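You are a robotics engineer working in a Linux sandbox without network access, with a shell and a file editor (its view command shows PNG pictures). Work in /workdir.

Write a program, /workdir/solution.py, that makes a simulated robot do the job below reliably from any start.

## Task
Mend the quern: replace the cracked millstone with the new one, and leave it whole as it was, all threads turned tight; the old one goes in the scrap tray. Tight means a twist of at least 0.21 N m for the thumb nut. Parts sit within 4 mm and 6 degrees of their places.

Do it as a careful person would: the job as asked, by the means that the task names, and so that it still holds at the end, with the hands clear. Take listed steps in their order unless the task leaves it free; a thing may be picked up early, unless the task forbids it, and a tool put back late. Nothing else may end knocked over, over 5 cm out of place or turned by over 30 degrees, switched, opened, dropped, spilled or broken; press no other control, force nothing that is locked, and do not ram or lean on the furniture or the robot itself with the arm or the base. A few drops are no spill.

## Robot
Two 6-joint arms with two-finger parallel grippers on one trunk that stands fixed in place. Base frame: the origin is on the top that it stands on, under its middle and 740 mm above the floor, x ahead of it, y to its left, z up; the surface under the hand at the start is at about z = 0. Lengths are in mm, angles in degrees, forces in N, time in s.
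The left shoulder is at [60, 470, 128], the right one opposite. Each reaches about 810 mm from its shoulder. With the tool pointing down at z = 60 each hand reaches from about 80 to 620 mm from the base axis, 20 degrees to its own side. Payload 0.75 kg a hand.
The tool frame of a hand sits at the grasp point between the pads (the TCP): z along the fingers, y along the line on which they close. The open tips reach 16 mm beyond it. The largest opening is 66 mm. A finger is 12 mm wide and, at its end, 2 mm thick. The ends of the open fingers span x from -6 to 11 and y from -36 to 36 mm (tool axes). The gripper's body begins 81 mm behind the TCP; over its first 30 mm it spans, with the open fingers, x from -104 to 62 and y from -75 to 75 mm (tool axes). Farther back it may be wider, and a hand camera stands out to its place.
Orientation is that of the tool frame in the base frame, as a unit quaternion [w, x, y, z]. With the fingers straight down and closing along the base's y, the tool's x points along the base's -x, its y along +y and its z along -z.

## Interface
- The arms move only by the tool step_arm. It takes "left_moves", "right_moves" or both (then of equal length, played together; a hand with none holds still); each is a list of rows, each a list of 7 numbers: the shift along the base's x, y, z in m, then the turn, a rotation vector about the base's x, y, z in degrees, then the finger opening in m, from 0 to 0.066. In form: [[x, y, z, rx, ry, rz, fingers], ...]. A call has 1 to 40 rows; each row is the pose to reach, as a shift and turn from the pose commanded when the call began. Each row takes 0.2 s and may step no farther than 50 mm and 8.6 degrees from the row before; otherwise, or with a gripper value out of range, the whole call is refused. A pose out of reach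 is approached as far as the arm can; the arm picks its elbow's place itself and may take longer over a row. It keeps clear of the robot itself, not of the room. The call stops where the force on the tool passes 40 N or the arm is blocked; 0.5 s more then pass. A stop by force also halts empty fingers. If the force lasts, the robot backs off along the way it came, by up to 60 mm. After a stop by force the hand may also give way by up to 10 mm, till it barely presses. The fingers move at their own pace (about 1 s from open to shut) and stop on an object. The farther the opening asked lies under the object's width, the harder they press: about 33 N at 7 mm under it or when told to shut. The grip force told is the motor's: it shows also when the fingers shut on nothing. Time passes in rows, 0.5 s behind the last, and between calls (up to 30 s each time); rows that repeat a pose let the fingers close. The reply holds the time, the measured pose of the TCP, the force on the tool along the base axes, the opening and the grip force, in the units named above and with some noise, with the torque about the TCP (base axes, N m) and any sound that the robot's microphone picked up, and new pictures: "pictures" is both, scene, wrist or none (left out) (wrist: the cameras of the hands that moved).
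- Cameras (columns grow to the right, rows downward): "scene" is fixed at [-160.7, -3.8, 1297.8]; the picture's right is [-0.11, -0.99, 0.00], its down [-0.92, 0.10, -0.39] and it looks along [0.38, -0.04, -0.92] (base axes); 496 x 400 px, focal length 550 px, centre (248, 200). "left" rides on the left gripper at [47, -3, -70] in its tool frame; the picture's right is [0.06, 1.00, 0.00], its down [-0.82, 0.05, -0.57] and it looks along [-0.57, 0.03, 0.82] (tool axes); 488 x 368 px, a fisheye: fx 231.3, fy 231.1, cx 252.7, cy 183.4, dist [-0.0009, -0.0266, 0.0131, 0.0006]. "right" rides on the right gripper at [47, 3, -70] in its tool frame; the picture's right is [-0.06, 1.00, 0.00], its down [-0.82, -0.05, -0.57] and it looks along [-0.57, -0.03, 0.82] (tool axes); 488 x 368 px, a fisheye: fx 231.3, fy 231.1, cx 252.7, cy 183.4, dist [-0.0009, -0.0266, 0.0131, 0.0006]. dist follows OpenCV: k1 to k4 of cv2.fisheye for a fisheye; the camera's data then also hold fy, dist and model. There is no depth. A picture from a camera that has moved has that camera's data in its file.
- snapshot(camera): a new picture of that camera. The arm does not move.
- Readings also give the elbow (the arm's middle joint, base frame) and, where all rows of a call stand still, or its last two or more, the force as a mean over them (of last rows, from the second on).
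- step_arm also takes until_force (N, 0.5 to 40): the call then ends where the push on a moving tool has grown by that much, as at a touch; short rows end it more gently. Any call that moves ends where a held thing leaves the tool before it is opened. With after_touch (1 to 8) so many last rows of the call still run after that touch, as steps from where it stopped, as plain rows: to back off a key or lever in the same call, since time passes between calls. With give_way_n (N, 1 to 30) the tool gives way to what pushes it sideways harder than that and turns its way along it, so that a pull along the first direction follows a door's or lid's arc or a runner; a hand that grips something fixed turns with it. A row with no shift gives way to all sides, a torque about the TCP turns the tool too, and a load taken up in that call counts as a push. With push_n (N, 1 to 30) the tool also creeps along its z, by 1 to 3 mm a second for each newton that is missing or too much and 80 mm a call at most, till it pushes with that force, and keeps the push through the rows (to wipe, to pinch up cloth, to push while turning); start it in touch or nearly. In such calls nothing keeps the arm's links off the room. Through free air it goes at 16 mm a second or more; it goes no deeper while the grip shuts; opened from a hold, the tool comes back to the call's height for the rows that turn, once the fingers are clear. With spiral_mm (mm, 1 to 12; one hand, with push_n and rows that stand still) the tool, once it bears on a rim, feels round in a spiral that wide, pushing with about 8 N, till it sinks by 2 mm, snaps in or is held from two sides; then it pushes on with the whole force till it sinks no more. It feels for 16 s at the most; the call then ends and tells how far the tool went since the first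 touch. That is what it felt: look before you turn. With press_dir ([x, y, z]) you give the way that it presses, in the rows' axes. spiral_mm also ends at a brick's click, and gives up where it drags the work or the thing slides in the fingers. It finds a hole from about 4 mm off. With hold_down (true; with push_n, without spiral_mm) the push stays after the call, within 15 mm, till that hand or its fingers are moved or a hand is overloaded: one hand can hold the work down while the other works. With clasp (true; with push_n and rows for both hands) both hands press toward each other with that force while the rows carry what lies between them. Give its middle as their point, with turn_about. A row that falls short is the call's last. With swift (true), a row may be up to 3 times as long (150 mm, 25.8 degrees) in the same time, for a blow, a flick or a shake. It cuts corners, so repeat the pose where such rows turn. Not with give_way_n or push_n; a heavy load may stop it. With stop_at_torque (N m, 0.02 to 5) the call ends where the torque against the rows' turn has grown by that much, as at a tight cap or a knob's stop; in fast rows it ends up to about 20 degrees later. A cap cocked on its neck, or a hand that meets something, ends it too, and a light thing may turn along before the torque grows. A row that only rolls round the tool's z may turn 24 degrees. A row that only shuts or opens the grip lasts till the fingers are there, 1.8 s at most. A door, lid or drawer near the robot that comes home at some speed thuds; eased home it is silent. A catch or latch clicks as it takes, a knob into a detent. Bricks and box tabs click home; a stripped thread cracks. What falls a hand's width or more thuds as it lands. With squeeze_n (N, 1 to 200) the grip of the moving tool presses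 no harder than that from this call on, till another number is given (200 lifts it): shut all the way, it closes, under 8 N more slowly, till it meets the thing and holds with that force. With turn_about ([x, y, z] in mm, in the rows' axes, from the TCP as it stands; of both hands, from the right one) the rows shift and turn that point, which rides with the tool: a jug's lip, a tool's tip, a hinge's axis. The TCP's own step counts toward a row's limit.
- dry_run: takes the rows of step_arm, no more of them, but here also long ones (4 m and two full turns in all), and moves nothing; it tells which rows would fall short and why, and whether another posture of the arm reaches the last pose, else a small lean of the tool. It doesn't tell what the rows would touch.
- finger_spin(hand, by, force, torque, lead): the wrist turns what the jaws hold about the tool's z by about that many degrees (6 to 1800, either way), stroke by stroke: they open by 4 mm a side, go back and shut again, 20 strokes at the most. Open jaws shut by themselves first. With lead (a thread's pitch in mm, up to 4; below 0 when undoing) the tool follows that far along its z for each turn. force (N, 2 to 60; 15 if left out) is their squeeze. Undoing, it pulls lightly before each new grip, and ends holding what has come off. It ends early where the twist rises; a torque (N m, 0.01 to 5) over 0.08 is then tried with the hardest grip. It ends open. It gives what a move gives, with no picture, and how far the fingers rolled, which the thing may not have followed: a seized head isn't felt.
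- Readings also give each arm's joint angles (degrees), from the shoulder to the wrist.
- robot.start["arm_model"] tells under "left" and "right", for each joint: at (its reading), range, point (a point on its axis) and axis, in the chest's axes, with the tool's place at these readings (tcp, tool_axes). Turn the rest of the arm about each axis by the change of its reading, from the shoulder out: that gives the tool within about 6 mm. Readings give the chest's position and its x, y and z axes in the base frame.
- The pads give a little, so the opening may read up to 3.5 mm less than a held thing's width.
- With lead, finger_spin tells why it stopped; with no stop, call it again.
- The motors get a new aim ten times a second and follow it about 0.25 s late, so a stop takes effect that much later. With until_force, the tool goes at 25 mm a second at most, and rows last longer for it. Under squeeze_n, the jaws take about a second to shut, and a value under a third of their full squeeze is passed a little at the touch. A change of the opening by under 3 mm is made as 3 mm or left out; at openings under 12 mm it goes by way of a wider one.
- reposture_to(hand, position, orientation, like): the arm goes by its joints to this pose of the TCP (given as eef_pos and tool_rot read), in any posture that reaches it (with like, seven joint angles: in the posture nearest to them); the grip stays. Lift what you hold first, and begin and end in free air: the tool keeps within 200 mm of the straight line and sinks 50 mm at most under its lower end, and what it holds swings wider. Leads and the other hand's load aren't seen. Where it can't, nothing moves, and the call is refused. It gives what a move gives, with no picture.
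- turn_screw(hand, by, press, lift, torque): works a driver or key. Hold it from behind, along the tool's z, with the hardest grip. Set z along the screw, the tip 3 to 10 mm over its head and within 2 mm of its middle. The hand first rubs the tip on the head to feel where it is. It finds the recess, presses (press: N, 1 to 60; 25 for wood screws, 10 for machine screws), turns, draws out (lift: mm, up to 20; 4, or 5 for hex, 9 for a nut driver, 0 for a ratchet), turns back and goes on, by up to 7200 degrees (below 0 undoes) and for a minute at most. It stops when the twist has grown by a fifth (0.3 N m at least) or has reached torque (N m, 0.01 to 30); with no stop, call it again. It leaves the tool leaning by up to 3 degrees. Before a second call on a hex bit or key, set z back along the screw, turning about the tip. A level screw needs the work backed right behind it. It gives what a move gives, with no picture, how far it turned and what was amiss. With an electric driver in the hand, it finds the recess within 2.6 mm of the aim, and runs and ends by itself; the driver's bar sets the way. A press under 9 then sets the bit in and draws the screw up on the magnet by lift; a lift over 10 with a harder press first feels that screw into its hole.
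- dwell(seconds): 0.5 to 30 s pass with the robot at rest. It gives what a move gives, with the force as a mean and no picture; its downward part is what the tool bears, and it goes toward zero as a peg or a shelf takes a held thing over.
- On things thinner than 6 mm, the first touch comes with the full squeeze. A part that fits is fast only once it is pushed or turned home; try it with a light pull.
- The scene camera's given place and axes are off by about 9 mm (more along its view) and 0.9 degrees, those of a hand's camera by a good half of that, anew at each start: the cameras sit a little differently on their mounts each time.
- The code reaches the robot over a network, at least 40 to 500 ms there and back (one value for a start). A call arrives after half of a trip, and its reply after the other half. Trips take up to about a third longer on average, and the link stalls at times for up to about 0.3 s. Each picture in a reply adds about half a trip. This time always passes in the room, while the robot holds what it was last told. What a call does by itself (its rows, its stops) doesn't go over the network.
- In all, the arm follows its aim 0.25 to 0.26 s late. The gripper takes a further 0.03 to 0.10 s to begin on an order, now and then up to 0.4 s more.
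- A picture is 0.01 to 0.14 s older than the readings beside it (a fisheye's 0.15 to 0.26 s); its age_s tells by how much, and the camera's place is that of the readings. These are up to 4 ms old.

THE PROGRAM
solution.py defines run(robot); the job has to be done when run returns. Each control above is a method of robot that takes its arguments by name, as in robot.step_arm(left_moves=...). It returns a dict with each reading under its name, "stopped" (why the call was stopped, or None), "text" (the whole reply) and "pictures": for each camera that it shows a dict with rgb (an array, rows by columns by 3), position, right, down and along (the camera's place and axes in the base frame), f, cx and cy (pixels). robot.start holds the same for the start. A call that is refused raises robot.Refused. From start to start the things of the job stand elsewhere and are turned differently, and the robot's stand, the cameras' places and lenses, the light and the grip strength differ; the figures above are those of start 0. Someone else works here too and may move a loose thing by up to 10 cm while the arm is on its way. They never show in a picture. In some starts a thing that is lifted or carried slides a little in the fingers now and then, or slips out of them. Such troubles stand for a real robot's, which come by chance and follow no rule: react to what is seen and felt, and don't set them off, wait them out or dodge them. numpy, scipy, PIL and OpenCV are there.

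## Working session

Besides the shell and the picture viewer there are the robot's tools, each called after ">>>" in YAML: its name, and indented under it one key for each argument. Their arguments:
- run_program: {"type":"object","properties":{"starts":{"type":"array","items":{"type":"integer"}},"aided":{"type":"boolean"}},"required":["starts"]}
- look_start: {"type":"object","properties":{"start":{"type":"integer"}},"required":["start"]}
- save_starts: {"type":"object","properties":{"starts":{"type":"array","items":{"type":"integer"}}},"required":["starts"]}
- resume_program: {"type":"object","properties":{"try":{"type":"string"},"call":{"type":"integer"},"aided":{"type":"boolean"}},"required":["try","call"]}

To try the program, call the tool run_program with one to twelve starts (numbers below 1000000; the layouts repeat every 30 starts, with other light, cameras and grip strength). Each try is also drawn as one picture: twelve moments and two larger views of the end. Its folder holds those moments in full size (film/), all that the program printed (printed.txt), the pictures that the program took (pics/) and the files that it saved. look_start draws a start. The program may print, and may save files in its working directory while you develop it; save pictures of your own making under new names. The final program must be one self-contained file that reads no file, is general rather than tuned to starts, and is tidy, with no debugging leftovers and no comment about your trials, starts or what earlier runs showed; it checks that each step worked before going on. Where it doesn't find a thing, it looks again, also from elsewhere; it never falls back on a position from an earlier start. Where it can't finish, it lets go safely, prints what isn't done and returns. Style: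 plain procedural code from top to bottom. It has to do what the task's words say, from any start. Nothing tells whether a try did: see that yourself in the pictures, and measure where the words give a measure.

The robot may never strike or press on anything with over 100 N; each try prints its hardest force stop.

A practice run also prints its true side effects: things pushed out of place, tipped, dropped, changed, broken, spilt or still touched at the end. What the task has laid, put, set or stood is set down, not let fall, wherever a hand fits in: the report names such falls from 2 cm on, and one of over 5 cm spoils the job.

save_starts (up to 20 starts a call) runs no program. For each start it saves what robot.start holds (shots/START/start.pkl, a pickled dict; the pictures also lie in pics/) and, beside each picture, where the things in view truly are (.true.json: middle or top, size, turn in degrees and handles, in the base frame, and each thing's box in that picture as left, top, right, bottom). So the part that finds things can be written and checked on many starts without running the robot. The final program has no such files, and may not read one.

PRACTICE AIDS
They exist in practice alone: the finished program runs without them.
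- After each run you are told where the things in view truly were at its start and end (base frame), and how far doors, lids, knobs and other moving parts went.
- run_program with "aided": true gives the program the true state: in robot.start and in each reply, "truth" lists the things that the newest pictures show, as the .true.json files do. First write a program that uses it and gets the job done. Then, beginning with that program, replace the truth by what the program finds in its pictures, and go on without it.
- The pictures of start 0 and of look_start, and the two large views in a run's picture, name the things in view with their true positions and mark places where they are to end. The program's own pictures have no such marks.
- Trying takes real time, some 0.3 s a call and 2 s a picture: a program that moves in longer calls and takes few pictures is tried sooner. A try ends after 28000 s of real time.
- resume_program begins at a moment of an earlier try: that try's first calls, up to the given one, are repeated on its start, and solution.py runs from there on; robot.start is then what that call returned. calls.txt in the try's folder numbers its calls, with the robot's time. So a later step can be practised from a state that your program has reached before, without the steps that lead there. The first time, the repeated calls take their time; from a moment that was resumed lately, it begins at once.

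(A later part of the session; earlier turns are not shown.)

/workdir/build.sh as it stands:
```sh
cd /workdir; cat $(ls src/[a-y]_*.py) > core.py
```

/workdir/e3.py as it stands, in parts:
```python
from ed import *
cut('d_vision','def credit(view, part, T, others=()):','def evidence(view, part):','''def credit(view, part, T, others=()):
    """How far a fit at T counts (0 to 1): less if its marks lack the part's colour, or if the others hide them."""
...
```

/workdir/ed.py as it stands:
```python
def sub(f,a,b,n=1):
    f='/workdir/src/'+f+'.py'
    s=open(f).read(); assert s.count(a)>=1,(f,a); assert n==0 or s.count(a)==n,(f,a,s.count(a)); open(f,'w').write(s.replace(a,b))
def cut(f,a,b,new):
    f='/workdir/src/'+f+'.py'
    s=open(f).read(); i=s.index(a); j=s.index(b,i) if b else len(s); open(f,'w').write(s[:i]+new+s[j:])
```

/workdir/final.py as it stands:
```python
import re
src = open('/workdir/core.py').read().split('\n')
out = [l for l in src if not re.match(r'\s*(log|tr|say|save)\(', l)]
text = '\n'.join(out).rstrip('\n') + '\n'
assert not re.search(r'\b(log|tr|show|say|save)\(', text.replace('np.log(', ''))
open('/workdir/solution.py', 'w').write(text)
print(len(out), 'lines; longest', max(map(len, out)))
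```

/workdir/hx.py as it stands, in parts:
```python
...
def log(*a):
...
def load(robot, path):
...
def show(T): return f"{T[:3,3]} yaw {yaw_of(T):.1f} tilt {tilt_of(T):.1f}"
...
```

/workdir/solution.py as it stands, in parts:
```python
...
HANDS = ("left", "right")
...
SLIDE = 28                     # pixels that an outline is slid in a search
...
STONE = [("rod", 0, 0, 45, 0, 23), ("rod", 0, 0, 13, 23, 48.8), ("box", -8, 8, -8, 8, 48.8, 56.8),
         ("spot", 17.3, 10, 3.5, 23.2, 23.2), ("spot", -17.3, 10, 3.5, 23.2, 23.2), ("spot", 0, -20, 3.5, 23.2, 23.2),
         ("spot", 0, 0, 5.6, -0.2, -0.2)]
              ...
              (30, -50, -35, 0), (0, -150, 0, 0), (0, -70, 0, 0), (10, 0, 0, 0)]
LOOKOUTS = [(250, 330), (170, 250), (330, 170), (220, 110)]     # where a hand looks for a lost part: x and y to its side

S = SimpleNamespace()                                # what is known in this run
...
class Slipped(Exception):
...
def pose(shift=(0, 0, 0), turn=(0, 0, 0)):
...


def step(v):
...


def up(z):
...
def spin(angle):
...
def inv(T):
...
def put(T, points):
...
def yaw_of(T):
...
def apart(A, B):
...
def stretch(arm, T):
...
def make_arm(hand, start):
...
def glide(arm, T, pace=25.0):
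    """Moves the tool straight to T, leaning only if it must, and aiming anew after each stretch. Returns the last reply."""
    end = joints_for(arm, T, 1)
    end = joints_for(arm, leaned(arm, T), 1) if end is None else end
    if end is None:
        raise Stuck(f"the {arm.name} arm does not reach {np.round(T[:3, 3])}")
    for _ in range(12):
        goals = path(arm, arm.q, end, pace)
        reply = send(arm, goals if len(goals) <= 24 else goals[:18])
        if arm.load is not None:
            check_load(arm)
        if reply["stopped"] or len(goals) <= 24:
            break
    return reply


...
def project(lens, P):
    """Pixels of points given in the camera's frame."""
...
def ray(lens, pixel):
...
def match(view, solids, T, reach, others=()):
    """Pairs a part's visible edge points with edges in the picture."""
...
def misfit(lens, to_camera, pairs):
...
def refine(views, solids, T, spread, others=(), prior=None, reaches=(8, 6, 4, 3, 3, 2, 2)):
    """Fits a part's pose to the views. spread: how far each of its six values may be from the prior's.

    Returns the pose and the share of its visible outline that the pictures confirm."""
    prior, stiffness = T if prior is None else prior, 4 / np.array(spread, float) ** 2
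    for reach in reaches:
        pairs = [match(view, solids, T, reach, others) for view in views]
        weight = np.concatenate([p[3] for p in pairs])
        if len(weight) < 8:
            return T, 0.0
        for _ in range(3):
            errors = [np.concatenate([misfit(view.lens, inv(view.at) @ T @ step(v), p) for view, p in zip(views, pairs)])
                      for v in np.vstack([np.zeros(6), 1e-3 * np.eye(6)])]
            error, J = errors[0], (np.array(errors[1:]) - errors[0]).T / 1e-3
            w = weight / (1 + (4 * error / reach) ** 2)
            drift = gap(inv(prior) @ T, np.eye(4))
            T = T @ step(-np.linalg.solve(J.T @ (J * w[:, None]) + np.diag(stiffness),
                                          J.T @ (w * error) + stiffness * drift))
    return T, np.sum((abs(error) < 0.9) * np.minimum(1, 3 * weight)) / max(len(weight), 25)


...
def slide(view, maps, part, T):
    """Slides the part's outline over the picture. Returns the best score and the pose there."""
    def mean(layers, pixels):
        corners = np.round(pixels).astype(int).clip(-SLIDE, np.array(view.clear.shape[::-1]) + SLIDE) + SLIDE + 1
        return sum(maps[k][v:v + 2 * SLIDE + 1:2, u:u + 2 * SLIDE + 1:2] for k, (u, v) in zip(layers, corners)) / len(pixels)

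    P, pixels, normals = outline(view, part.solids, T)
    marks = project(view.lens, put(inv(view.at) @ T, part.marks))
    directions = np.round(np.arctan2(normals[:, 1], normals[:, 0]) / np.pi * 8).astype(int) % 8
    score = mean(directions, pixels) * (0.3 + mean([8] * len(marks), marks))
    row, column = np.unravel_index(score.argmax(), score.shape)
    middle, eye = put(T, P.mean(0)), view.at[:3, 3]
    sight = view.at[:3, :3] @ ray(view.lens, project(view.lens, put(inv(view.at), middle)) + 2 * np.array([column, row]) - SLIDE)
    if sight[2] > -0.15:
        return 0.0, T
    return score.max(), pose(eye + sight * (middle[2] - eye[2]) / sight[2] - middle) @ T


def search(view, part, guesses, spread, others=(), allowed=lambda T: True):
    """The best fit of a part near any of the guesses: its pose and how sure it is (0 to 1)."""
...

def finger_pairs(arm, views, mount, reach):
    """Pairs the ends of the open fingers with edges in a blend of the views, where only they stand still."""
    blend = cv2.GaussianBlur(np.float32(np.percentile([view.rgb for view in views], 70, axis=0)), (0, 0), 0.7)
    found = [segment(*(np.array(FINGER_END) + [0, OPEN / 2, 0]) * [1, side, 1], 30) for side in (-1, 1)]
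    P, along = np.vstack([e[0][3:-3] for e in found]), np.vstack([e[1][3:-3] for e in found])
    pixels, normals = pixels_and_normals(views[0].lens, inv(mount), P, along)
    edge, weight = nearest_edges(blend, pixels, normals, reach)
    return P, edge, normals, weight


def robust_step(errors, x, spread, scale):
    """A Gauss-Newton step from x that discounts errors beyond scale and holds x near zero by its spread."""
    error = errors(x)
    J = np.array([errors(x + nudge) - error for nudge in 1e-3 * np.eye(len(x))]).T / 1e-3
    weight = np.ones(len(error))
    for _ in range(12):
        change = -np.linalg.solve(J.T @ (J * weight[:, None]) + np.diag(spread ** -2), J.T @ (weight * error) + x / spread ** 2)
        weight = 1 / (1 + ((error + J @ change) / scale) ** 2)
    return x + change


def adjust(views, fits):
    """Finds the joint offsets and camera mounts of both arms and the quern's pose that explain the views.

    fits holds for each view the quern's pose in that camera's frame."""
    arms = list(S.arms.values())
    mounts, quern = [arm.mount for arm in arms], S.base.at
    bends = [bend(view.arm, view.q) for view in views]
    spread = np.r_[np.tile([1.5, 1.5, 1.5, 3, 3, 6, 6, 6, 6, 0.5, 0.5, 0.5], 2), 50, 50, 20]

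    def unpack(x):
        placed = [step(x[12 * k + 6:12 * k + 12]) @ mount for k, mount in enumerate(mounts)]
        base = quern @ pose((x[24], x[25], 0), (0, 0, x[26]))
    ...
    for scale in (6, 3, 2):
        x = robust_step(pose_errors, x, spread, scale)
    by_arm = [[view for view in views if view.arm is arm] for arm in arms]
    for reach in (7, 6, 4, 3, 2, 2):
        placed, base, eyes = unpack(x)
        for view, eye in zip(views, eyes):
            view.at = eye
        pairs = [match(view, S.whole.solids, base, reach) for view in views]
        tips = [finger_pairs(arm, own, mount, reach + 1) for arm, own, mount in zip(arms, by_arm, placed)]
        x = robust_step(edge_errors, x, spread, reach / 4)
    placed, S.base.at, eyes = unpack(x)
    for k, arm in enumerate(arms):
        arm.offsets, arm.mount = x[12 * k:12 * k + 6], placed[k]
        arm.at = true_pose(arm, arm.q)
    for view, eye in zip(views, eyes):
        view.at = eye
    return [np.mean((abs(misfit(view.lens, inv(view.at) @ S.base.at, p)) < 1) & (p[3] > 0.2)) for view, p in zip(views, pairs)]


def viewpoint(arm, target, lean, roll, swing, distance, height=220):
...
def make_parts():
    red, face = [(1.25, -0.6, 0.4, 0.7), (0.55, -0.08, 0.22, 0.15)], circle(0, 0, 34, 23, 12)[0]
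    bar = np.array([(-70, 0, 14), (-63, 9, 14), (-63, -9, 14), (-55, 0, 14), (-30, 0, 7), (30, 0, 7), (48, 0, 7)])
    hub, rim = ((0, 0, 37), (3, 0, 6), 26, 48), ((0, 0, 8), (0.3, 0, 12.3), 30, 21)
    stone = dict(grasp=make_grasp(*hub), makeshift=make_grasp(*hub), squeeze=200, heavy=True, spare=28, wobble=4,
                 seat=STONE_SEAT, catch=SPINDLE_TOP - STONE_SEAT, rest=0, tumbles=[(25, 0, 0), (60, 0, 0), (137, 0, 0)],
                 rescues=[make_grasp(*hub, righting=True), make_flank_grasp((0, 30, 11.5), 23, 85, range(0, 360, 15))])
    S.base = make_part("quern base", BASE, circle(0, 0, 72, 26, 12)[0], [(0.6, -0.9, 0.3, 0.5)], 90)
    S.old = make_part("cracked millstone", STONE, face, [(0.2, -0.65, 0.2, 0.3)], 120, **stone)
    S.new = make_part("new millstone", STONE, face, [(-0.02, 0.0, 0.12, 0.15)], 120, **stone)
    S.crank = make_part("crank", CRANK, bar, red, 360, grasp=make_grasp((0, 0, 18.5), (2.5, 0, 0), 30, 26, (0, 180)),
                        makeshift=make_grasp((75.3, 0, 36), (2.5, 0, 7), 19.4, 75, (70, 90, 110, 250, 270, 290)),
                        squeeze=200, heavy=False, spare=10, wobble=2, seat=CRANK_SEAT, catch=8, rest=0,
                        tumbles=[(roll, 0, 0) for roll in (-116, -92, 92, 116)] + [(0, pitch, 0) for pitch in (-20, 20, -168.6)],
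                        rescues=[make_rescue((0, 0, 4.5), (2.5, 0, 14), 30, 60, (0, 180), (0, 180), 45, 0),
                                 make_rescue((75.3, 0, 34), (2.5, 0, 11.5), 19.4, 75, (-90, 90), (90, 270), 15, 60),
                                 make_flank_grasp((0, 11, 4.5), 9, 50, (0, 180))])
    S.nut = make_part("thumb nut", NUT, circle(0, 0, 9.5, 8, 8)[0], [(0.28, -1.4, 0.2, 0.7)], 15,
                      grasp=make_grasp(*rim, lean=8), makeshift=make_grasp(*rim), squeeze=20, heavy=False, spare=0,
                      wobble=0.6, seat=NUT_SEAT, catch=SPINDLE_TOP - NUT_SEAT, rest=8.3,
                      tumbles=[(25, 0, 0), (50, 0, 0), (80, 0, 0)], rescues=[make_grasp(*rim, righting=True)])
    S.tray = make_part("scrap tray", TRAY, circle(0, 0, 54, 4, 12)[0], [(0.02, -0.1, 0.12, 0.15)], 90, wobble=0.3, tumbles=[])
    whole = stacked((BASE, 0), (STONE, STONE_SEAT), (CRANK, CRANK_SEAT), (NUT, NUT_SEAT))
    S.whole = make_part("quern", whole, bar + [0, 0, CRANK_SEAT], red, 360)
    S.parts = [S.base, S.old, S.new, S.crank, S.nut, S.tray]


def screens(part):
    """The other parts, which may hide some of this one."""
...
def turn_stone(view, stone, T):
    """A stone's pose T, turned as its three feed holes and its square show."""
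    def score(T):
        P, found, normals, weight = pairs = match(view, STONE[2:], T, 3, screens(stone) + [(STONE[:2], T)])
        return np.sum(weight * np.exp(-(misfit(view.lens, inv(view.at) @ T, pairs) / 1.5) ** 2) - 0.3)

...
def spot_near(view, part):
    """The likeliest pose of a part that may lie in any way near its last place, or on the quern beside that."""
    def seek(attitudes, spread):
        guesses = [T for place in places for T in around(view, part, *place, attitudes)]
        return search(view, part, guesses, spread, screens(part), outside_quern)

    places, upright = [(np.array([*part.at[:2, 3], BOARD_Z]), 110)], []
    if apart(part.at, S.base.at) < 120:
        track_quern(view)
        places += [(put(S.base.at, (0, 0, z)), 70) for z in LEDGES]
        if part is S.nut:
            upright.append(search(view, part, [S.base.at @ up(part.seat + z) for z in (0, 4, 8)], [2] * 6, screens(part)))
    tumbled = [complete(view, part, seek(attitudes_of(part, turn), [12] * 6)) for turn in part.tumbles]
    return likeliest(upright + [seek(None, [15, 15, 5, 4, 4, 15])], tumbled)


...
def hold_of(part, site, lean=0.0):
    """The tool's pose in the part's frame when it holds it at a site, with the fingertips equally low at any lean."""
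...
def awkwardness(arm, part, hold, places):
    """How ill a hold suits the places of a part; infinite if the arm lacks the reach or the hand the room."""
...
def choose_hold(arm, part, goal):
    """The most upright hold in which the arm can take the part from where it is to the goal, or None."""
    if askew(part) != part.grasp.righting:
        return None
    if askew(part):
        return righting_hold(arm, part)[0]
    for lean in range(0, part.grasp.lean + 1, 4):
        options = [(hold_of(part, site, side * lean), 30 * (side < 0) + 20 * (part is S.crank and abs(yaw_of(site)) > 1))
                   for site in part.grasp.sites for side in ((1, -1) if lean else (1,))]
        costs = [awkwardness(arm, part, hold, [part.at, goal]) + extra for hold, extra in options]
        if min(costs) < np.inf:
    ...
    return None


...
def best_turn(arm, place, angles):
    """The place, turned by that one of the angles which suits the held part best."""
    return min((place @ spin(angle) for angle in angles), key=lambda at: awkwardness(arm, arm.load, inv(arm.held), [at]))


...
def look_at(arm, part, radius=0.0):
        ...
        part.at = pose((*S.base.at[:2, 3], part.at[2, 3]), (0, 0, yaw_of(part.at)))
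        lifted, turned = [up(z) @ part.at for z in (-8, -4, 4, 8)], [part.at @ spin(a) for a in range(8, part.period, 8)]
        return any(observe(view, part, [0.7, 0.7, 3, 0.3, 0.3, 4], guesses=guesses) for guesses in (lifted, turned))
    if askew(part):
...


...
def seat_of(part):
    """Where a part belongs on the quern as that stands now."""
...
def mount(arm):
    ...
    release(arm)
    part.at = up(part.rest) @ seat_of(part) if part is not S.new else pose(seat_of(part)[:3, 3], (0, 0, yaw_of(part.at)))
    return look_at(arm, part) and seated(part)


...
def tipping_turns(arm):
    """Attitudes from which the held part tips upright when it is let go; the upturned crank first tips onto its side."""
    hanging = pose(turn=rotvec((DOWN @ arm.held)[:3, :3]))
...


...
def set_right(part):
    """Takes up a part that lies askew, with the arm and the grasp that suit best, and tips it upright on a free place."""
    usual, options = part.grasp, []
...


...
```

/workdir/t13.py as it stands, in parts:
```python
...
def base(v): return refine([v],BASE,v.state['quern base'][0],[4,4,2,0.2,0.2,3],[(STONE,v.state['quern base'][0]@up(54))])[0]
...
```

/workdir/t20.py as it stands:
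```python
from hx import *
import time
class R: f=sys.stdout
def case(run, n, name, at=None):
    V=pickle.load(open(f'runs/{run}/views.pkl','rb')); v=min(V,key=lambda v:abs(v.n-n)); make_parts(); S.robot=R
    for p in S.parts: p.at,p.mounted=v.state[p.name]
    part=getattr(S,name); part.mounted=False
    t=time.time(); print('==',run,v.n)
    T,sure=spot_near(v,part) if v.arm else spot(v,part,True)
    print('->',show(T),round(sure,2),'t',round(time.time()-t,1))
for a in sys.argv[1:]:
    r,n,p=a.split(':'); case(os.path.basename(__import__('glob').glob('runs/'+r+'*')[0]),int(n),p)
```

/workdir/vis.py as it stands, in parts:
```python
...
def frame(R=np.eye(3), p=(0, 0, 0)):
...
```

```bash
cd /workdir; cat > e5.py <<'E'
from ed import *
sub('a_head','''LOOKOUTS = [(250, 330), (170, 250), (330, 170), (220, 110)]     # where a hand looks for a lost part: x and y to its side''',
'''# Where a hand looks over the board: x, and y to its own side.
LOOKOUTS = [(250, 330), (170, 250), (330, 170), (220, 110)]''')
sub('c_motion','leaning only if it must, and aiming anew after each stretch. Returns the last reply.','leaning only if it must and aiming anew on the way. Returns the last reply.')
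sub('d_vision','''            errors = [np.concatenate([misfit(view.lens, inv(view.at) @ T @ step(v), p) for view, p in zip(views, pairs)])
''','''            errors = [np.concatenate([misfit(view.lens, inv(view.at) @ T @ step(v), p)
                                      for view, p in zip(views, pairs)])
''')
sub('d_vision','''        return sum(maps[k][v:v + 2 * SLIDE + 1:2, u:u + 2 * SLIDE + 1:2] for k, (u, v) in zip(layers, corners)) / len(pixels)
''','''        size = 2 * SLIDE + 1
        return sum(maps[k][v:v + size:2, u:u + size:2] for k, (u, v) in zip(layers, corners)) / len(pixels)
''')
sub('d_vision','''    sight = view.at[:3, :3] @ ray(view.lens, project(view.lens, put(inv(view.at), middle)) + 2 * np.array([column, row]) - SLIDE)
''','''    pixel = project(view.lens, put(inv(view.at), middle)) + 2 * np.array([column, row]) - SLIDE
    sight = view.at[:3, :3] @ ray(view.lens, pixel)
''')
sub('e_calib','''        change = -np.linalg.solve(J.T @ (J * weight[:, None]) + np.diag(spread ** -2), J.T @ (weight * error) + x / spread ** 2)
''','''        change = -np.linalg.solve(J.T @ (J * weight[:, None]) + np.diag(spread ** -2),
                                  J.T @ (weight * error) + x / spread ** 2)
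''')
sub('e_calib','''    return [np.mean((abs(misfit(view.lens, inv(view.at) @ S.base.at, p)) < 1) & (p[3] > 0.2)) for view, p in zip(views, pairs)]
''','''    return [np.mean((abs(misfit(view.lens, inv(view.at) @ S.base.at, p)) < 1) & (p[3] > 0.2))
            for view, p in zip(views, pairs)]
''')
sub('e_calib','''    fits holds for each view the quern's pose in that camera's frame."""''','''    fits holds for each view the quern's pose in that camera's frame. Returns how well each view is explained."""''')
sub('e_calib','def finger_pairs(arm, views, mount, reach):','def finger_pairs(views, mount, reach):')
sub('e_calib','[finger_pairs(arm, own, mount, reach + 1) for arm, own, mount in zip(arms, by_arm, placed)]','[finger_pairs(own, mount, reach + 1) for own, mount in zip(by_arm, placed)]')
sub('f_parts','''                        tumbles=[(roll, 0, 0) for roll in (-116, -92, 92, 116)] + [(0, pitch, 0) for pitch in (-20, 20, -168.6)],
''','''                        tumbles=([(angle, 0, 0) for angle in (-116, -92, 92, 116)]
                                 + [(0, angle, 0) for angle in (-20, 20, -168.6)]),
''')
sub('f_parts','''[(0.02, -0.1, 0.12, 0.15)], 90, wobble=0.3, tumbles=[])''','''[(0.02, -0.1, 0.12, 0.15)], 90,
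                       wobble=0.3, tumbles=[])''')
sub('f_parts','''            upright.append(search(view, part, [S.base.at @ up(part.seat + z) for z in (0, 4, 8)], [2] * 6, screens(part)))
''','''            on_spindle = [S.base.at @ up(part.seat + z) for z in (0, 4, 8)]
            upright.append(search(view, part, on_spindle, [2] * 6, screens(part)))
''')
sub('f_parts','''        P, found, normals, weight = pairs = match(view, STONE[2:], T, 3, screens(stone) + [(STONE[:2], T)])
        return np.sum(weight * np.exp(''','''        pairs = match(view, STONE[2:], T, 3, screens(stone) + [(STONE[:2], T)])
        return np.sum(pairs[3] * np.exp(''')
sub('g_hands','''        options = [(hold_of(part, site, side * lean), 30 * (side < 0) + 20 * (part is S.crank and abs(yaw_of(site)) > 1))
''','''        options = [(hold_of(part, site, side * lean),
                    30 * (side < 0) + 20 * (part is S.crank and abs(yaw_of(site)) > 1))
''')
sub('g_hands','''    return min((place @ spin(angle) for angle in angles), key=lambda at: awkwardness(arm, arm.load, inv(arm.held), [at]))
''','''    options = [place @ spin(angle) for angle in angles]
    return min(options, key=lambda at: awkwardness(arm, arm.load, inv(arm.held), [at]))
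''')
sub('g_hands','''        lifted, turned = [up(z) @ part.at for z in (-8, -4, 4, 8)], [part.at @ spin(a) for a in range(8, part.period, 8)]
''','''        lifted = [up(z) @ part.at for z in (-8, -4, 4, 8)]
        turned = [part.at @ spin(angle) for angle in range(8, part.period, 8)]
''')
sub('g_hands','''    part.at = up(part.rest) @ seat_of(part) if part is not S.new else pose(seat_of(part)[:3, 3], (0, 0, yaw_of(part.at)))
''','''    seat = up(part.rest) @ seat_of(part)
    part.at = pose(seat[:3, 3], (0, 0, yaw_of(part.at))) if part is S.new else seat
''')
sub('h_job','Attitudes from which the held part tips upright when it is let go; the upturned crank first tips onto its side.','Attitudes from which the held part tips upright when let go; the upturned crank first tips onto its side.')
sub('h_job','Takes up a part that lies askew, with the arm and the grasp that suit best, and tips it upright on a free place.','Takes up a part that lies askew, with the arm and grasp that suit best, and tips it upright on a free place.')
E
python3 e5.py; sh build.sh; python3 final.py; python3 unused.py; awk 'length>120{print FNR": "$0}' solution.py; grep -n -i "trial\|debug\|start [0-9]\|truth\|open(\|pickle" solution.py; export OMP_NUM_THREADS=1; python3 t20.py 095_start121:182:nut 095_start125:345:crank; python3 - <<'E'
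import sys; sys.argv=['x']
from hx import *
class R: f=sys.stdout
V=pickle.load(open('runs/096_start126/views.pkl','rb')); make_parts(); S.robot=R
st,_=pickle.load(open('runs/096_start126/log.pkl','rb'))
S.arms={h:make_arm(h,st) for h in HANDS}
B=pickle.load(open('runs/096_start126/ck_0.pkl','rb'))[1]['base'].at
vs=[v for v in V[1:21] if v.arm is not None]
fits=[inv(v.at)@B for v in vs]
for v in vs: v.arm=S.arms[v.arm.name]
S.base.at=B
print(np.round(np.array(adjust(vs,fits))*100), show(S.base.at), show(B))
v=[v for v in V if v.arm is not None and v.state['new millstone'][0] is not None and apart(v.tool,v.state['new millstone'][0])<30][0]
for p in S.parts: p.at,p.mounted=v.state[p.name]
print(show(turn_stone(v,S.new,S.new.at)))
E
cp -r src src_v9; cp solution.py solution_v9.py
```

```text
1896 lines; longest 120
== 095_start121 182
    quern seen 0.87 [319.9  53.3  10.8] yaw -72.8 tilt 0.0
    likeliest [('0.45', '[315.2  49.3 127.2] yaw -72.8 tilt 0.1'), ('0.53', '[315.8  44.1  87.7] yaw 0.0 tilt 0.1'), ('0.62', '[315.3  45.7 129.9] yaw -107.2 tilt 21.3'), ('0.84', '[318.5  52.3 133.9] yaw -50.3 tilt 57.6'), ('0.66', '[272.8  45.1  79.7] yaw -75.2 tilt 77.6')]
-> [318.5  52.3 133.9] yaw -50.3 tilt 57.6 0.84 t 7.0
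== 095_start125 345
    likeliest [('0.39', '[ 394.5 -215.2   10.1] yaw -18.7 tilt 1.7'), ('0.60', '[ 396.5 -223.5   27.2] yaw -18.9 tilt 93.6'), ('0.59', '[ 396.5 -223.5   27. ] yaw -18.9 tilt 93.2'), ('0.25', '[ 365.2 -210.2   24.4] yaw 149.1 tilt 77.8'), ('0.34', '[ 428.1 -224.3   32.4] yaw -19.8 tilt 104.9'), ('0.21', '[ 393.3 -219.1   28.5] yaw -25.4 tilt 16.6'), ('0.00', '[ 362.6 -209.5   21.4] yaw -19.6 tilt 49.8'), ('0.34', '[ 402.1 -215.3   35.7] yaw 167.0 tilt 171.4')]
-> [ 396.5 -223.5   27.2] yaw -18.9 tilt 93.6 0.6 t 25.2
[89. 82. 84. 71. 75. 68. 82. 81. 72. 87. 83. 94. 83. 74. 78. 90. 84. 85.] [255.4  57.9  11. ] yaw -101.4 tilt 0.0 [255.3  57.9  11. ] yaw -101.4 tilt 0.0
    stone turn [(69, np.float64(9.6)), (-171, np.float64(-7.5)), (-52, np.float64(0.4))]
[198.7 294.3  11. ] yaw 68.6 tilt 0.3
```

>>> run_program:
  starts: [20,21,22,23,24]

```text
start 20: the program ran to its end; ended at 823 s after 553 calls; force stops 0; side effects: none; picture: runs/097_start20/film.png
truly, at the start (base frame, mm): quern base middle [312.0, -86.0, 75.0], turned -95.0 degrees; millstone middle [157.0, 197.0, 36.0], turned 93.0 degrees; quern crank middle [313.0, -79.0, 140.0], turned -95.0 degrees; thumb nut middle [313.0, -77.0, 130.0], turned -95.0 degrees; cracked millstone middle [313.0, -77.0, 94.0], turned -95.0 degrees; scrap top [254.0, -281.0, 15.0], turned -81.0 degrees; scrap tray middle [254.0, -281.0, 22.0], turned -81.0 degrees; quern board middle [294.0, -80.0, 6.0], turned -81.0 degrees; quern leaflet middle [660.0, 55.0, 133.0], turned -75.0 degrees
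truly, at the end (base frame, mm): quern base middle [311.0, -88.0, 75.0], turned -95.0 degrees; millstone middle [312.0, -80.0, 94.0], turned -95.0 degrees; quern crank middle [311.0, -82.0, 139.0], turned -96.0 degrees; thumb nut middle [311.0, -79.0, 130.0], turned 147.0 degrees; cracked millstone middle [251.0, -283.0, 44.0], turned -112.0 degrees; scrap top [254.0, -281.0, 15.0], turned -81.0 degrees; scrap tray middle [254.0, -281.0, 22.0], turned -81.0 degrees; quern board middle [294.0, -80.0, 6.0], turned -81.0 degrees
The quern is mended.

start 21: the program ran to its end; ended at 1059 s after 552 calls; force stops 0; side effects: none; picture: runs/097_start21/film.png
truly, at the start (base frame, mm): quern base middle [310.0, 86.0, 75.0], turned -105.0 degrees; millstone middle [347.0, 246.0, 40.0], turned -11.0 degrees; quern crank middle [312.0, 93.0, 140.0], turned -105.0 degrees; thumb nut middle [312.0, 95.0, 130.0], turned -105.0 degrees; cracked millstone middle [312.0, 95.0, 94.0], turned -105.0 degrees; scrap top [207.0, -81.0, 15.0], turned -100.0 degrees; scrap tray middle [207.0, -81.0, 22.0], turned -100.0 degrees; quern board middle [308.0, 98.0, 6.0], turned -100.0 degrees; quern leaflet middle [622.0, 30.0, 133.0], turned -91.0 degrees
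truly, at the end (base frame, mm): quern base middle [309.0, 86.0, 75.0], turned -105.0 degrees; millstone middle [312.0, 95.0, 94.0], turned -105.0 degrees; quern crank middle [311.0, 93.0, 139.0], turned -105.0 degrees; thumb nut middle [312.0, 95.0, 130.0], turned 136.0 degrees; cracked millstone middle [208.0, -84.0, 44.0], turned 5.0 degrees; scrap top [206.0, -81.0, 15.0], turned -100.0 degrees; quern board middle [308.0, 98.0, 6.0], turned -100.0 degrees; scrap tray middle [206.0, -81.0, 22.0], turned -100.0 degrees
The quern is mended.

start 22: the program ran to its end; ended at 920 s after 616 calls; force stops 0; side effects: none; picture: runs/097_start22/film.png
truly, at the start (base frame, mm): quern base middle [364.0, -7.0, 75.0], turned -105.0 degrees; millstone middle [198.0, -34.0, 40.0], turned -7.0 degrees; quern crank middle [366.0, 0.0, 140.0], turned -105.0 degrees; thumb nut middle [367.0, 2.0, 130.0], turned -105.0 degrees; cracked millstone middle [367.0, 2.0, 94.0], turned -105.0 degrees; scrap top [275.0, -198.0, 15.0], turned -90.0 degrees; scrap tray middle [275.0, -198.0, 22.0], turned -90.0 degrees; quern board middle [345.0, -5.0, 6.0], turned -90.0 degrees; quern leaflet middle [666.0, 6.0, 133.0], turned -92.0 degrees
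truly, at the end (base frame, mm): quern base middle [354.0, 4.0, 75.0], turned -106.0 degrees; millstone middle [356.0, 13.0, 94.0], turned -107.0 degrees; quern crank middle [356.0, 11.0, 139.0], turned -107.0 degrees; thumb nut middle [357.0, 13.0, 130.0], turned 97.0 degrees; cracked millstone middle [272.0, -199.0, 44.0], turned -120.0 degrees; scrap top [275.0, -198.0, 15.0], turned -90.0 degrees; scrap tray middle [275.0, -198.0, 22.0], turned -90.0 degrees
The quern is mended.

start 23: the program ran to its end; ended at 871 s after 564 calls; force stops 0; side effects: none; picture: runs/097_start23/film.png
truly, at the start (base frame, mm): quern base middle [346.0, 24.0, 75.0], turned -85.0 degrees; millstone middle [184.0, 239.0, 40.0], turned 34.0 degrees; quern crank middle [345.0, 31.0, 140.0], turned -85.0 degrees; thumb nut middle [345.0, 33.0, 130.0], turned -85.0 degrees; cracked millstone middle [345.0, 33.0, 94.0], turned -85.0 degrees; scrap top [280.0, -184.0, 15.0], turned -88.0 degrees; scrap tray middle [280.0, -184.0, 22.0], turned -88.0 degrees; quern board middle [344.0, 11.0, 6.0], turned -88.0 degrees; quern leaflet middle [666.0, -36.0, 133.0], turned -99.0 degrees
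truly, at the end (base frame, mm): quern base middle [344.0, 24.0, 75.0], turned -86.0 degrees; millstone middle [343.0, 34.0, 94.0], turned -84.0 degrees; quern crank middle [343.0, 32.0, 139.0], turned -85.0 degrees; thumb nut middle [344.0, 33.0, 130.0], turned 140.0 degrees; cracked millstone middle [279.0, -180.0, 44.0], turned -103.0 degrees; scrap top [280.0, -183.0, 15.0], turned -88.0 degrees; scrap tray middle [280.0, -183.0, 22.0], turned -88.0 degrees
The crank slipped out of the fingers; looking for it.
The quern is mended.

start 24: the program ran to its end; ended at 866 s after 590 calls; force stops 0; side effects: none; picture: runs/097_start24/film.png
truly, at the start (base frame, mm): quern base middle [327.0, -79.0, 75.0], turned -77.0 degrees; millstone middle [267.0, 88.0, 40.0], turned 124.0 degrees; quern crank middle [325.0, -71.0, 140.0], turned -77.0 degrees; thumb nut middle [325.0, -69.0, 130.0], turned -77.0 degrees; cracked millstone middle [325.0, -69.0, 94.0], turned -77.0 degrees; scrap top [263.0, -269.0, 15.0], turned -82.0 degrees; scrap tray middle [263.0, -269.0, 22.0], turned -82.0 degrees; quern board middle [307.0, -68.0, 6.0], turned -82.0 degrees; quern leaflet middle [654.0, 52.0, 133.0], turned -81.0 degrees
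truly, at the end (base frame, mm): quern base middle [327.0, -82.0, 75.0], turned -78.0 degrees; millstone middle [325.0, -73.0, 94.0], turned -77.0 degrees; quern crank middle [325.0, -76.0, 139.0], turned -78.0 degrees; thumb nut middle [325.0, -72.0, 130.0], turned 177.0 degrees; cracked millstone middle [265.0, -269.0, 44.0], turned -81.0 degrees; scrap top [263.0, -269.0, 15.0], turned -82.0 degrees; scrap tray middle [263.0, -269.0, 22.0], turned -82.0 degrees; quern board middle [307.0, -68.0, 6.0], turned -82.0 degrees
The quern is mended.
```

>>> run_program:
  starts: [25,26,27,28,29]

```text
start 25: the program ran to its end; ended at 866 s after 554 calls; force stops 0; side effects: none; picture: runs/098_start25/film.png
truly, at the start (base frame, mm): quern base middle [325.0, 25.0, 75.0], turned -66.0 degrees; millstone middle [172.0, 246.0, 38.0], turned -155.0 degrees; quern crank middle [322.0, 32.0, 140.0], turned -66.0 degrees; thumb nut middle [321.0, 34.0, 130.0], turned -66.0 degrees; cracked millstone middle [321.0, 34.0, 94.0], turned -66.0 degrees; scrap top [257.0, -167.0, 15.0], turned -92.0 degrees; scrap tray middle [257.0, -167.0, 22.0], turned -92.0 degrees; quern board middle [333.0, 24.0, 6.0], turned -92.0 degrees; quern leaflet middle [623.0, -51.0, 133.0], turned -89.0 degrees
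truly, at the end (base frame, mm): quern base middle [324.0, 25.0, 75.0], turned -66.0 degrees; millstone middle [320.0, 34.0, 94.0], turned -66.0 degrees; quern crank middle [321.0, 33.0, 139.0], turned -66.0 degrees; thumb nut middle [320.0, 34.0, 130.0], turned -21.0 degrees; cracked millstone middle [257.0, -171.0, 44.0], turned -63.0 degrees; scrap top [257.0, -166.0, 15.0], turned -92.0 degrees; scrap tray middle [257.0, -166.0, 22.0], turned -92.0 degrees
The thumb nut slipped out of the fingers; looking for it.
The quern is mended.

start 26: the program ran to its end; ended at 909 s after 575 calls; force stops 0; side effects: none; picture: runs/098_start26/film.png
truly, at the start (base frame, mm): quern base middle [381.0, 15.0, 75.0], turned -86.0 degrees; millstone middle [336.0, 213.0, 40.0], turned -153.0 degrees; quern crank middle [381.0, 22.0, 140.0], turned -86.0 degrees; thumb nut middle [381.0, 24.0, 130.0], turned -86.0 degrees; cracked millstone middle [381.0, 24.0, 94.0], turned -86.0 degrees; scrap top [275.0, -198.0, 15.0], turned -90.0 degrees; scrap tray middle [275.0, -198.0, 22.0], turned -90.0 degrees; quern board middle [345.0, -5.0, 6.0], turned -90.0 degrees; quern leaflet middle [660.0, -24.0, 133.0], turned -99.0 degrees
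truly, at the end (base frame, mm): quern base middle [376.0, 26.0, 75.0], turned -86.0 degrees; millstone middle [375.0, 35.0, 94.0], turned -85.0 degrees; quern crank middle [375.0, 33.0, 139.0], turned -86.0 degrees; thumb nut middle [375.0, 36.0, 130.0], turned -141.0 degrees; cracked millstone middle [271.0, -198.0, 44.0], turned -89.0 degrees; scrap top [275.0, -198.0, 15.0], turned -90.0 degrees; scrap tray middle [275.0, -198.0, 22.0], turned -90.0 degrees
The quern is mended.

start 27: the program ran to its end; ended at 826 s after 552 calls; force stops 0; side effects: none; picture: runs/098_start27/film.png
truly, at the start (base frame, mm): quern base middle [296.0, 63.0, 75.0], turned -78.0 degrees; millstone middle [351.0, 239.0, 40.0], turned -67.0 degrees; quern crank middle [295.0, 70.0, 140.0], turned -78.0 degrees; thumb nut middle [294.0, 73.0, 130.0], turned -78.0 degrees; cracked millstone middle [294.0, 73.0, 94.0], turned -78.0 degrees; scrap top [251.0, -124.0, 15.0], turned -92.0 degrees; scrap tray middle [251.0, -124.0, 22.0], turned -92.0 degrees; quern board middle [328.0, 66.0, 6.0], turned -92.0 degrees; quern leaflet middle [663.0, 43.0, 133.0], turned -88.0 degrees
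truly, at the end (base frame, mm): quern base middle [296.0, 62.0, 75.0], turned -78.0 degrees; millstone middle [293.0, 72.0, 94.0], turned -78.0 degrees; quern crank middle [294.0, 70.0, 139.0], turned -78.0 degrees; thumb nut middle [294.0, 72.0, 130.0], turned 179.0 degrees; cracked millstone middle [257.0, -129.0, 44.0], turned 104.0 degrees; scrap top [251.0, -124.0, 15.0], turned -92.0 degrees; scrap tray middle [251.0, -124.0, 22.0], turned -92.0 degrees
The cracked millstone slipped out of the fingers; looking for it.
The quern is mended.

start 28: the program ran to its end; ended at 1026 s after 547 calls; force stops 0; side effects: none; picture: runs/098_start28/film.png
truly, at the start (base frame, mm): quern base middle [285.0, 79.0, 75.0], turned -111.0 degrees; millstone middle [308.0, 316.0, 40.0], turned -58.0 degrees; quern crank middle [288.0, 86.0, 140.0], turned -111.0 degrees; thumb nut middle [289.0, 88.0, 130.0], turned -111.0 degrees; cracked millstone middle [289.0, 88.0, 94.0], turned -111.0 degrees; scrap top [249.0, -137.0, 15.0], turned -92.0 degrees; scrap tray middle [249.0, -137.0, 22.0], turned -92.0 degrees; quern board middle [325.0, 54.0, 6.0], turned -92.0 degrees; quern leaflet middle [650.0, 34.0, 133.0], turned -100.0 degrees
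truly, at the end (base frame, mm): quern base middle [285.0, 79.0, 75.0], turned -111.0 degrees; millstone middle [288.0, 88.0, 94.0], turned -111.0 degrees; quern crank middle [287.0, 87.0, 139.0], turned -111.0 degrees; thumb nut middle [288.0, 88.0, 130.0], turned 140.0 degrees; cracked millstone middle [248.0, -136.0, 44.0], turned 44.0 degrees; scrap top [250.0, -137.0, 15.0], turned -92.0 degrees; scrap tray middle [250.0, -137.0, 22.0], turned -92.0 degrees
The quern is mended.

start 29: the program ran to its end; ended at 846 s after 536 calls; force stops 0; side effects: none; picture: runs/098_start29/film.png
truly, at the start (base frame, mm): quern base middle [308.0, -7.0, 75.0], turned -79.0 degrees; millstone middle [190.0, 269.0, 39.0], turned 49.0 degrees; quern crank middle [307.0, 1.0, 140.0], turned -79.0 degrees; thumb nut middle [306.0, 3.0, 130.0], turned -79.0 degrees; cracked millstone middle [306.0, 3.0, 94.0], turned -79.0 degrees; scrap top [257.0, -199.0, 15.0], turned -88.0 degrees; scrap tray middle [257.0, -199.0, 22.0], turned -88.0 degrees; quern board middle [321.0, -4.0, 6.0], turned -88.0 degrees; quern leaflet middle [650.0, -81.0, 133.0], turned -92.0 degrees
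truly, at the end (base frame, mm): quern base middle [305.0, -1.0, 75.0], turned -79.0 degrees; millstone middle [303.0, 9.0, 94.0], turned -79.0 degrees; quern crank middle [303.0, 7.0, 139.0], turned -80.0 degrees; thumb nut middle [304.0, 8.0, 130.0], turned 178.0 degrees; cracked millstone middle [261.0, -200.0, 44.0], turned -87.0 degrees; scrap top [257.0, -198.0, 15.0], turned -88.0 degrees; scrap tray middle [257.0, -198.0, 22.0], turned -88.0 degrees
The quern is mended.
```

```bash
cd /workdir; cmp solution.py solution_v9.py && echo same; ls runs/098_start25 runs/098_start25/pics | head -20; tail -22 runs/098_start25/calls.txt | cut -c1-260; for s in 097_start2{0,1,2,3,4} 098_start2{5,6,7,8,9}; do echo "== $s: $(grep -c -i 'left the tool' runs/$s/calls.txt) left-tool; $(grep -i -c 'thud\|crack' runs/$s/calls.txt) sounds"; done
python3 - <<'E'
import cv2,glob,numpy as np
ims=[]
for f in sorted(glob.glob('runs/09[78]_start2*/film.png')):
    im=cv2.imread(f); c=im[600:1000,72:568].copy(); cv2.putText(c,f.split('start')[1][:2],(8,28),0,1,(255,255,255),2); ims.append(c)
ims+= [0*ims[0]]*2
cv2.imwrite('v/ends.png',np.vstack([np.hstack(ims[k:k+4]) for k in (0,4,8)]))
E
```

```text
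same
runs/098_start25:
calls.txt
film
film.png
pics
printed.txt
solution.py

runs/098_start25/pics:
000_left.json
000_left.png
000_right.json
000_right.png
000_scene.json
000_scene.png
007_scene.json
007_scene.png
012_left.json
012_left.png
017_left.json
533 828.4 s dwell
534 828.6 s snapshot
535 830.0 s step_arm
536 831.0 s step_arm
537 838.1 s step_arm
538 843.1 s step_arm
539 844.0 s step_arm
540 844.9 s step_arm
541 845.8 s step_arm
542 846.6 s step_arm
543 847.5 s step_arm
544 848.4 s step_arm
545 849.6 s step_arm
546 850.9 s step_arm
547 851.8 s reposture_to
548 853.0 s dwell
549 853.2 s snapshot
550 854.6 s step_arm
551 855.9 s step_arm
552 860.1 s step_arm
553 865.0 s step_arm
554 866.1 s step_arm
== 097_start20: 0 left-tool; 0 sounds
== 097_start21: 0 left-tool; 0 sounds
== 097_start22: 0 left-tool; 0 sounds
== 097_start23: 0 left-tool; 0 sounds
== 097_start24: 0 left-tool; 0 sounds
== 098_start25: 0 left-tool; 0 sounds
== 098_start26: 0 left-tool; 0 sounds
== 098_start27: 0 left-tool; 0 sounds
== 098_start28: 0 left-tool; 0 sounds
== 098_start29: 0 left-tool; 0 sounds
```

View /workdir/v/ends.png

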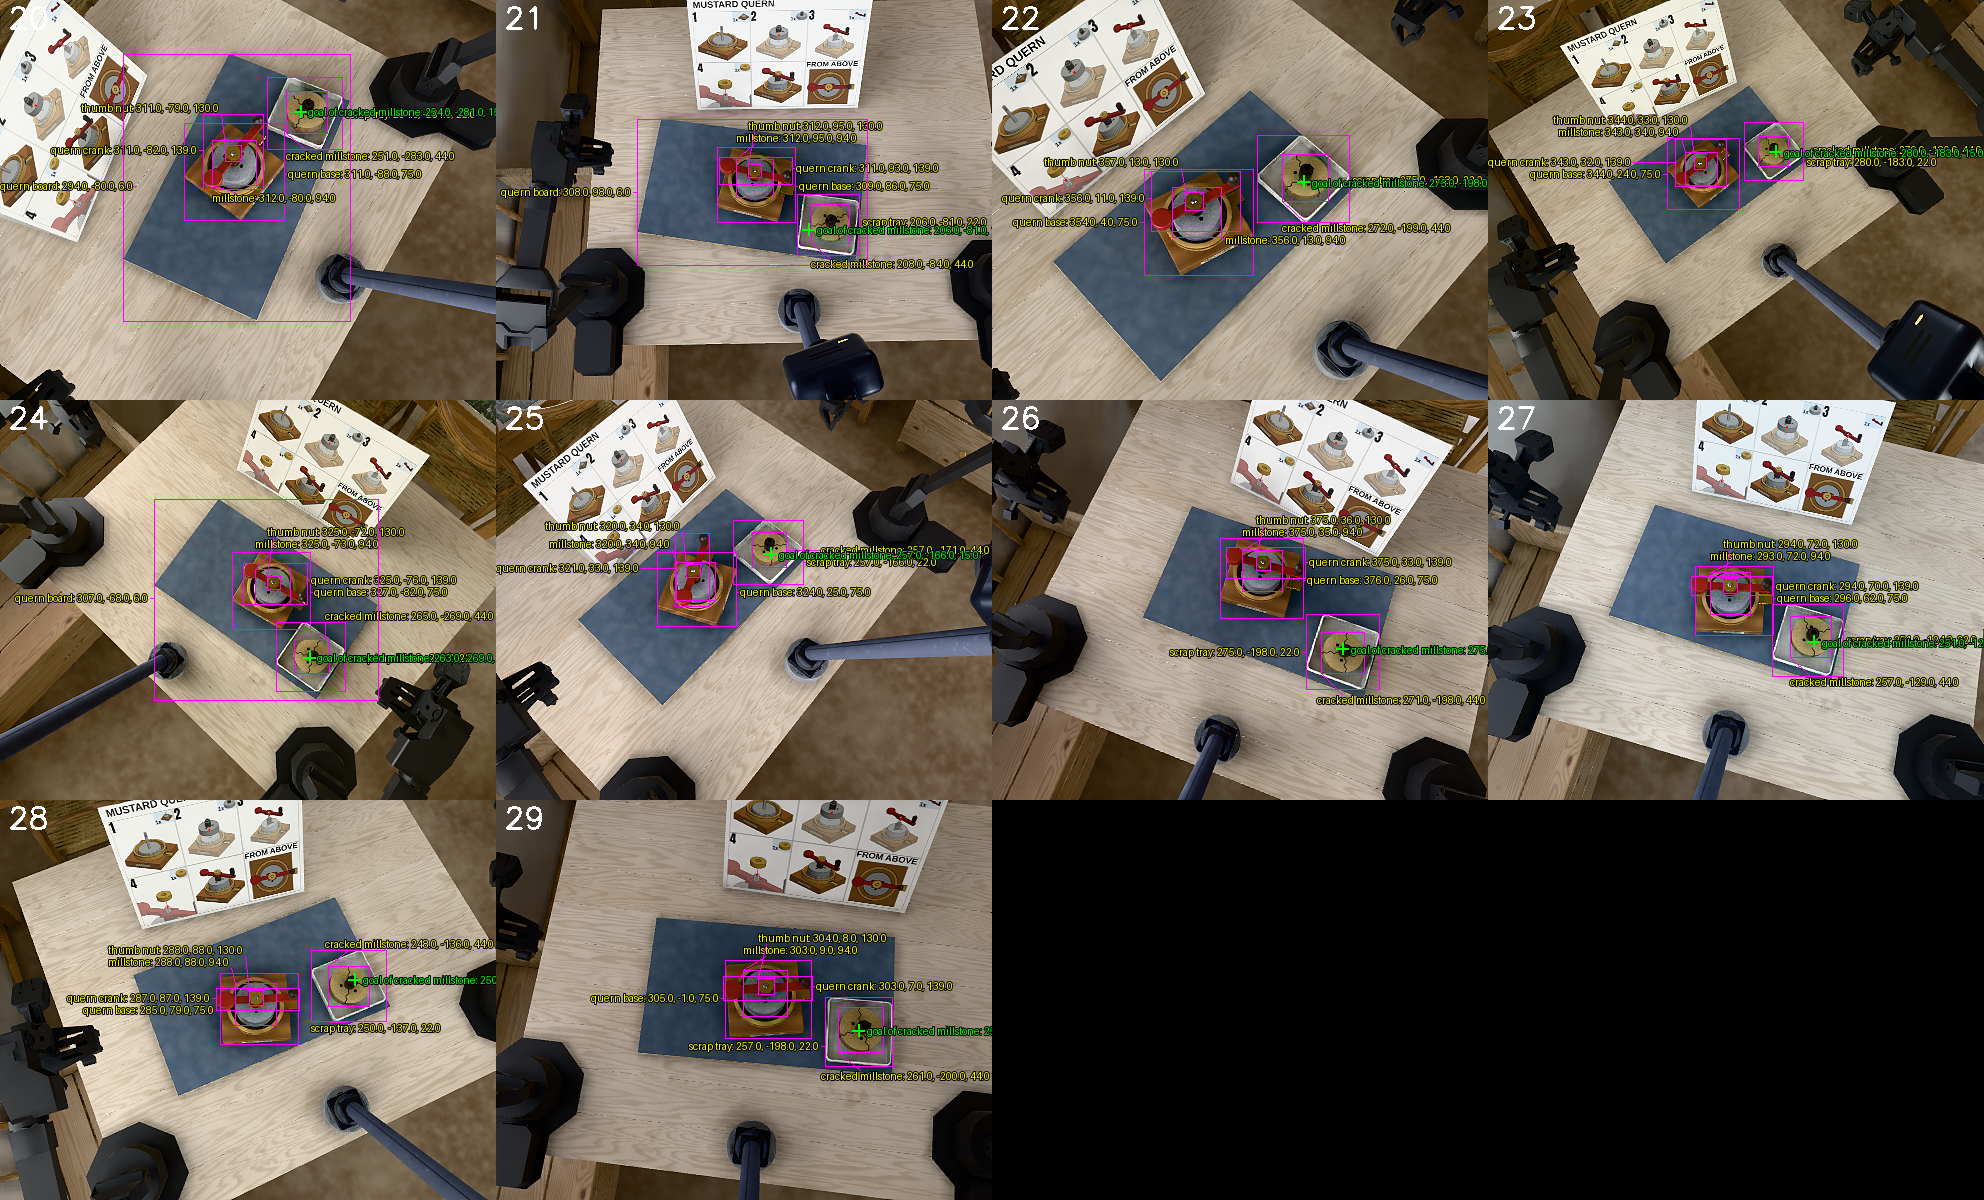

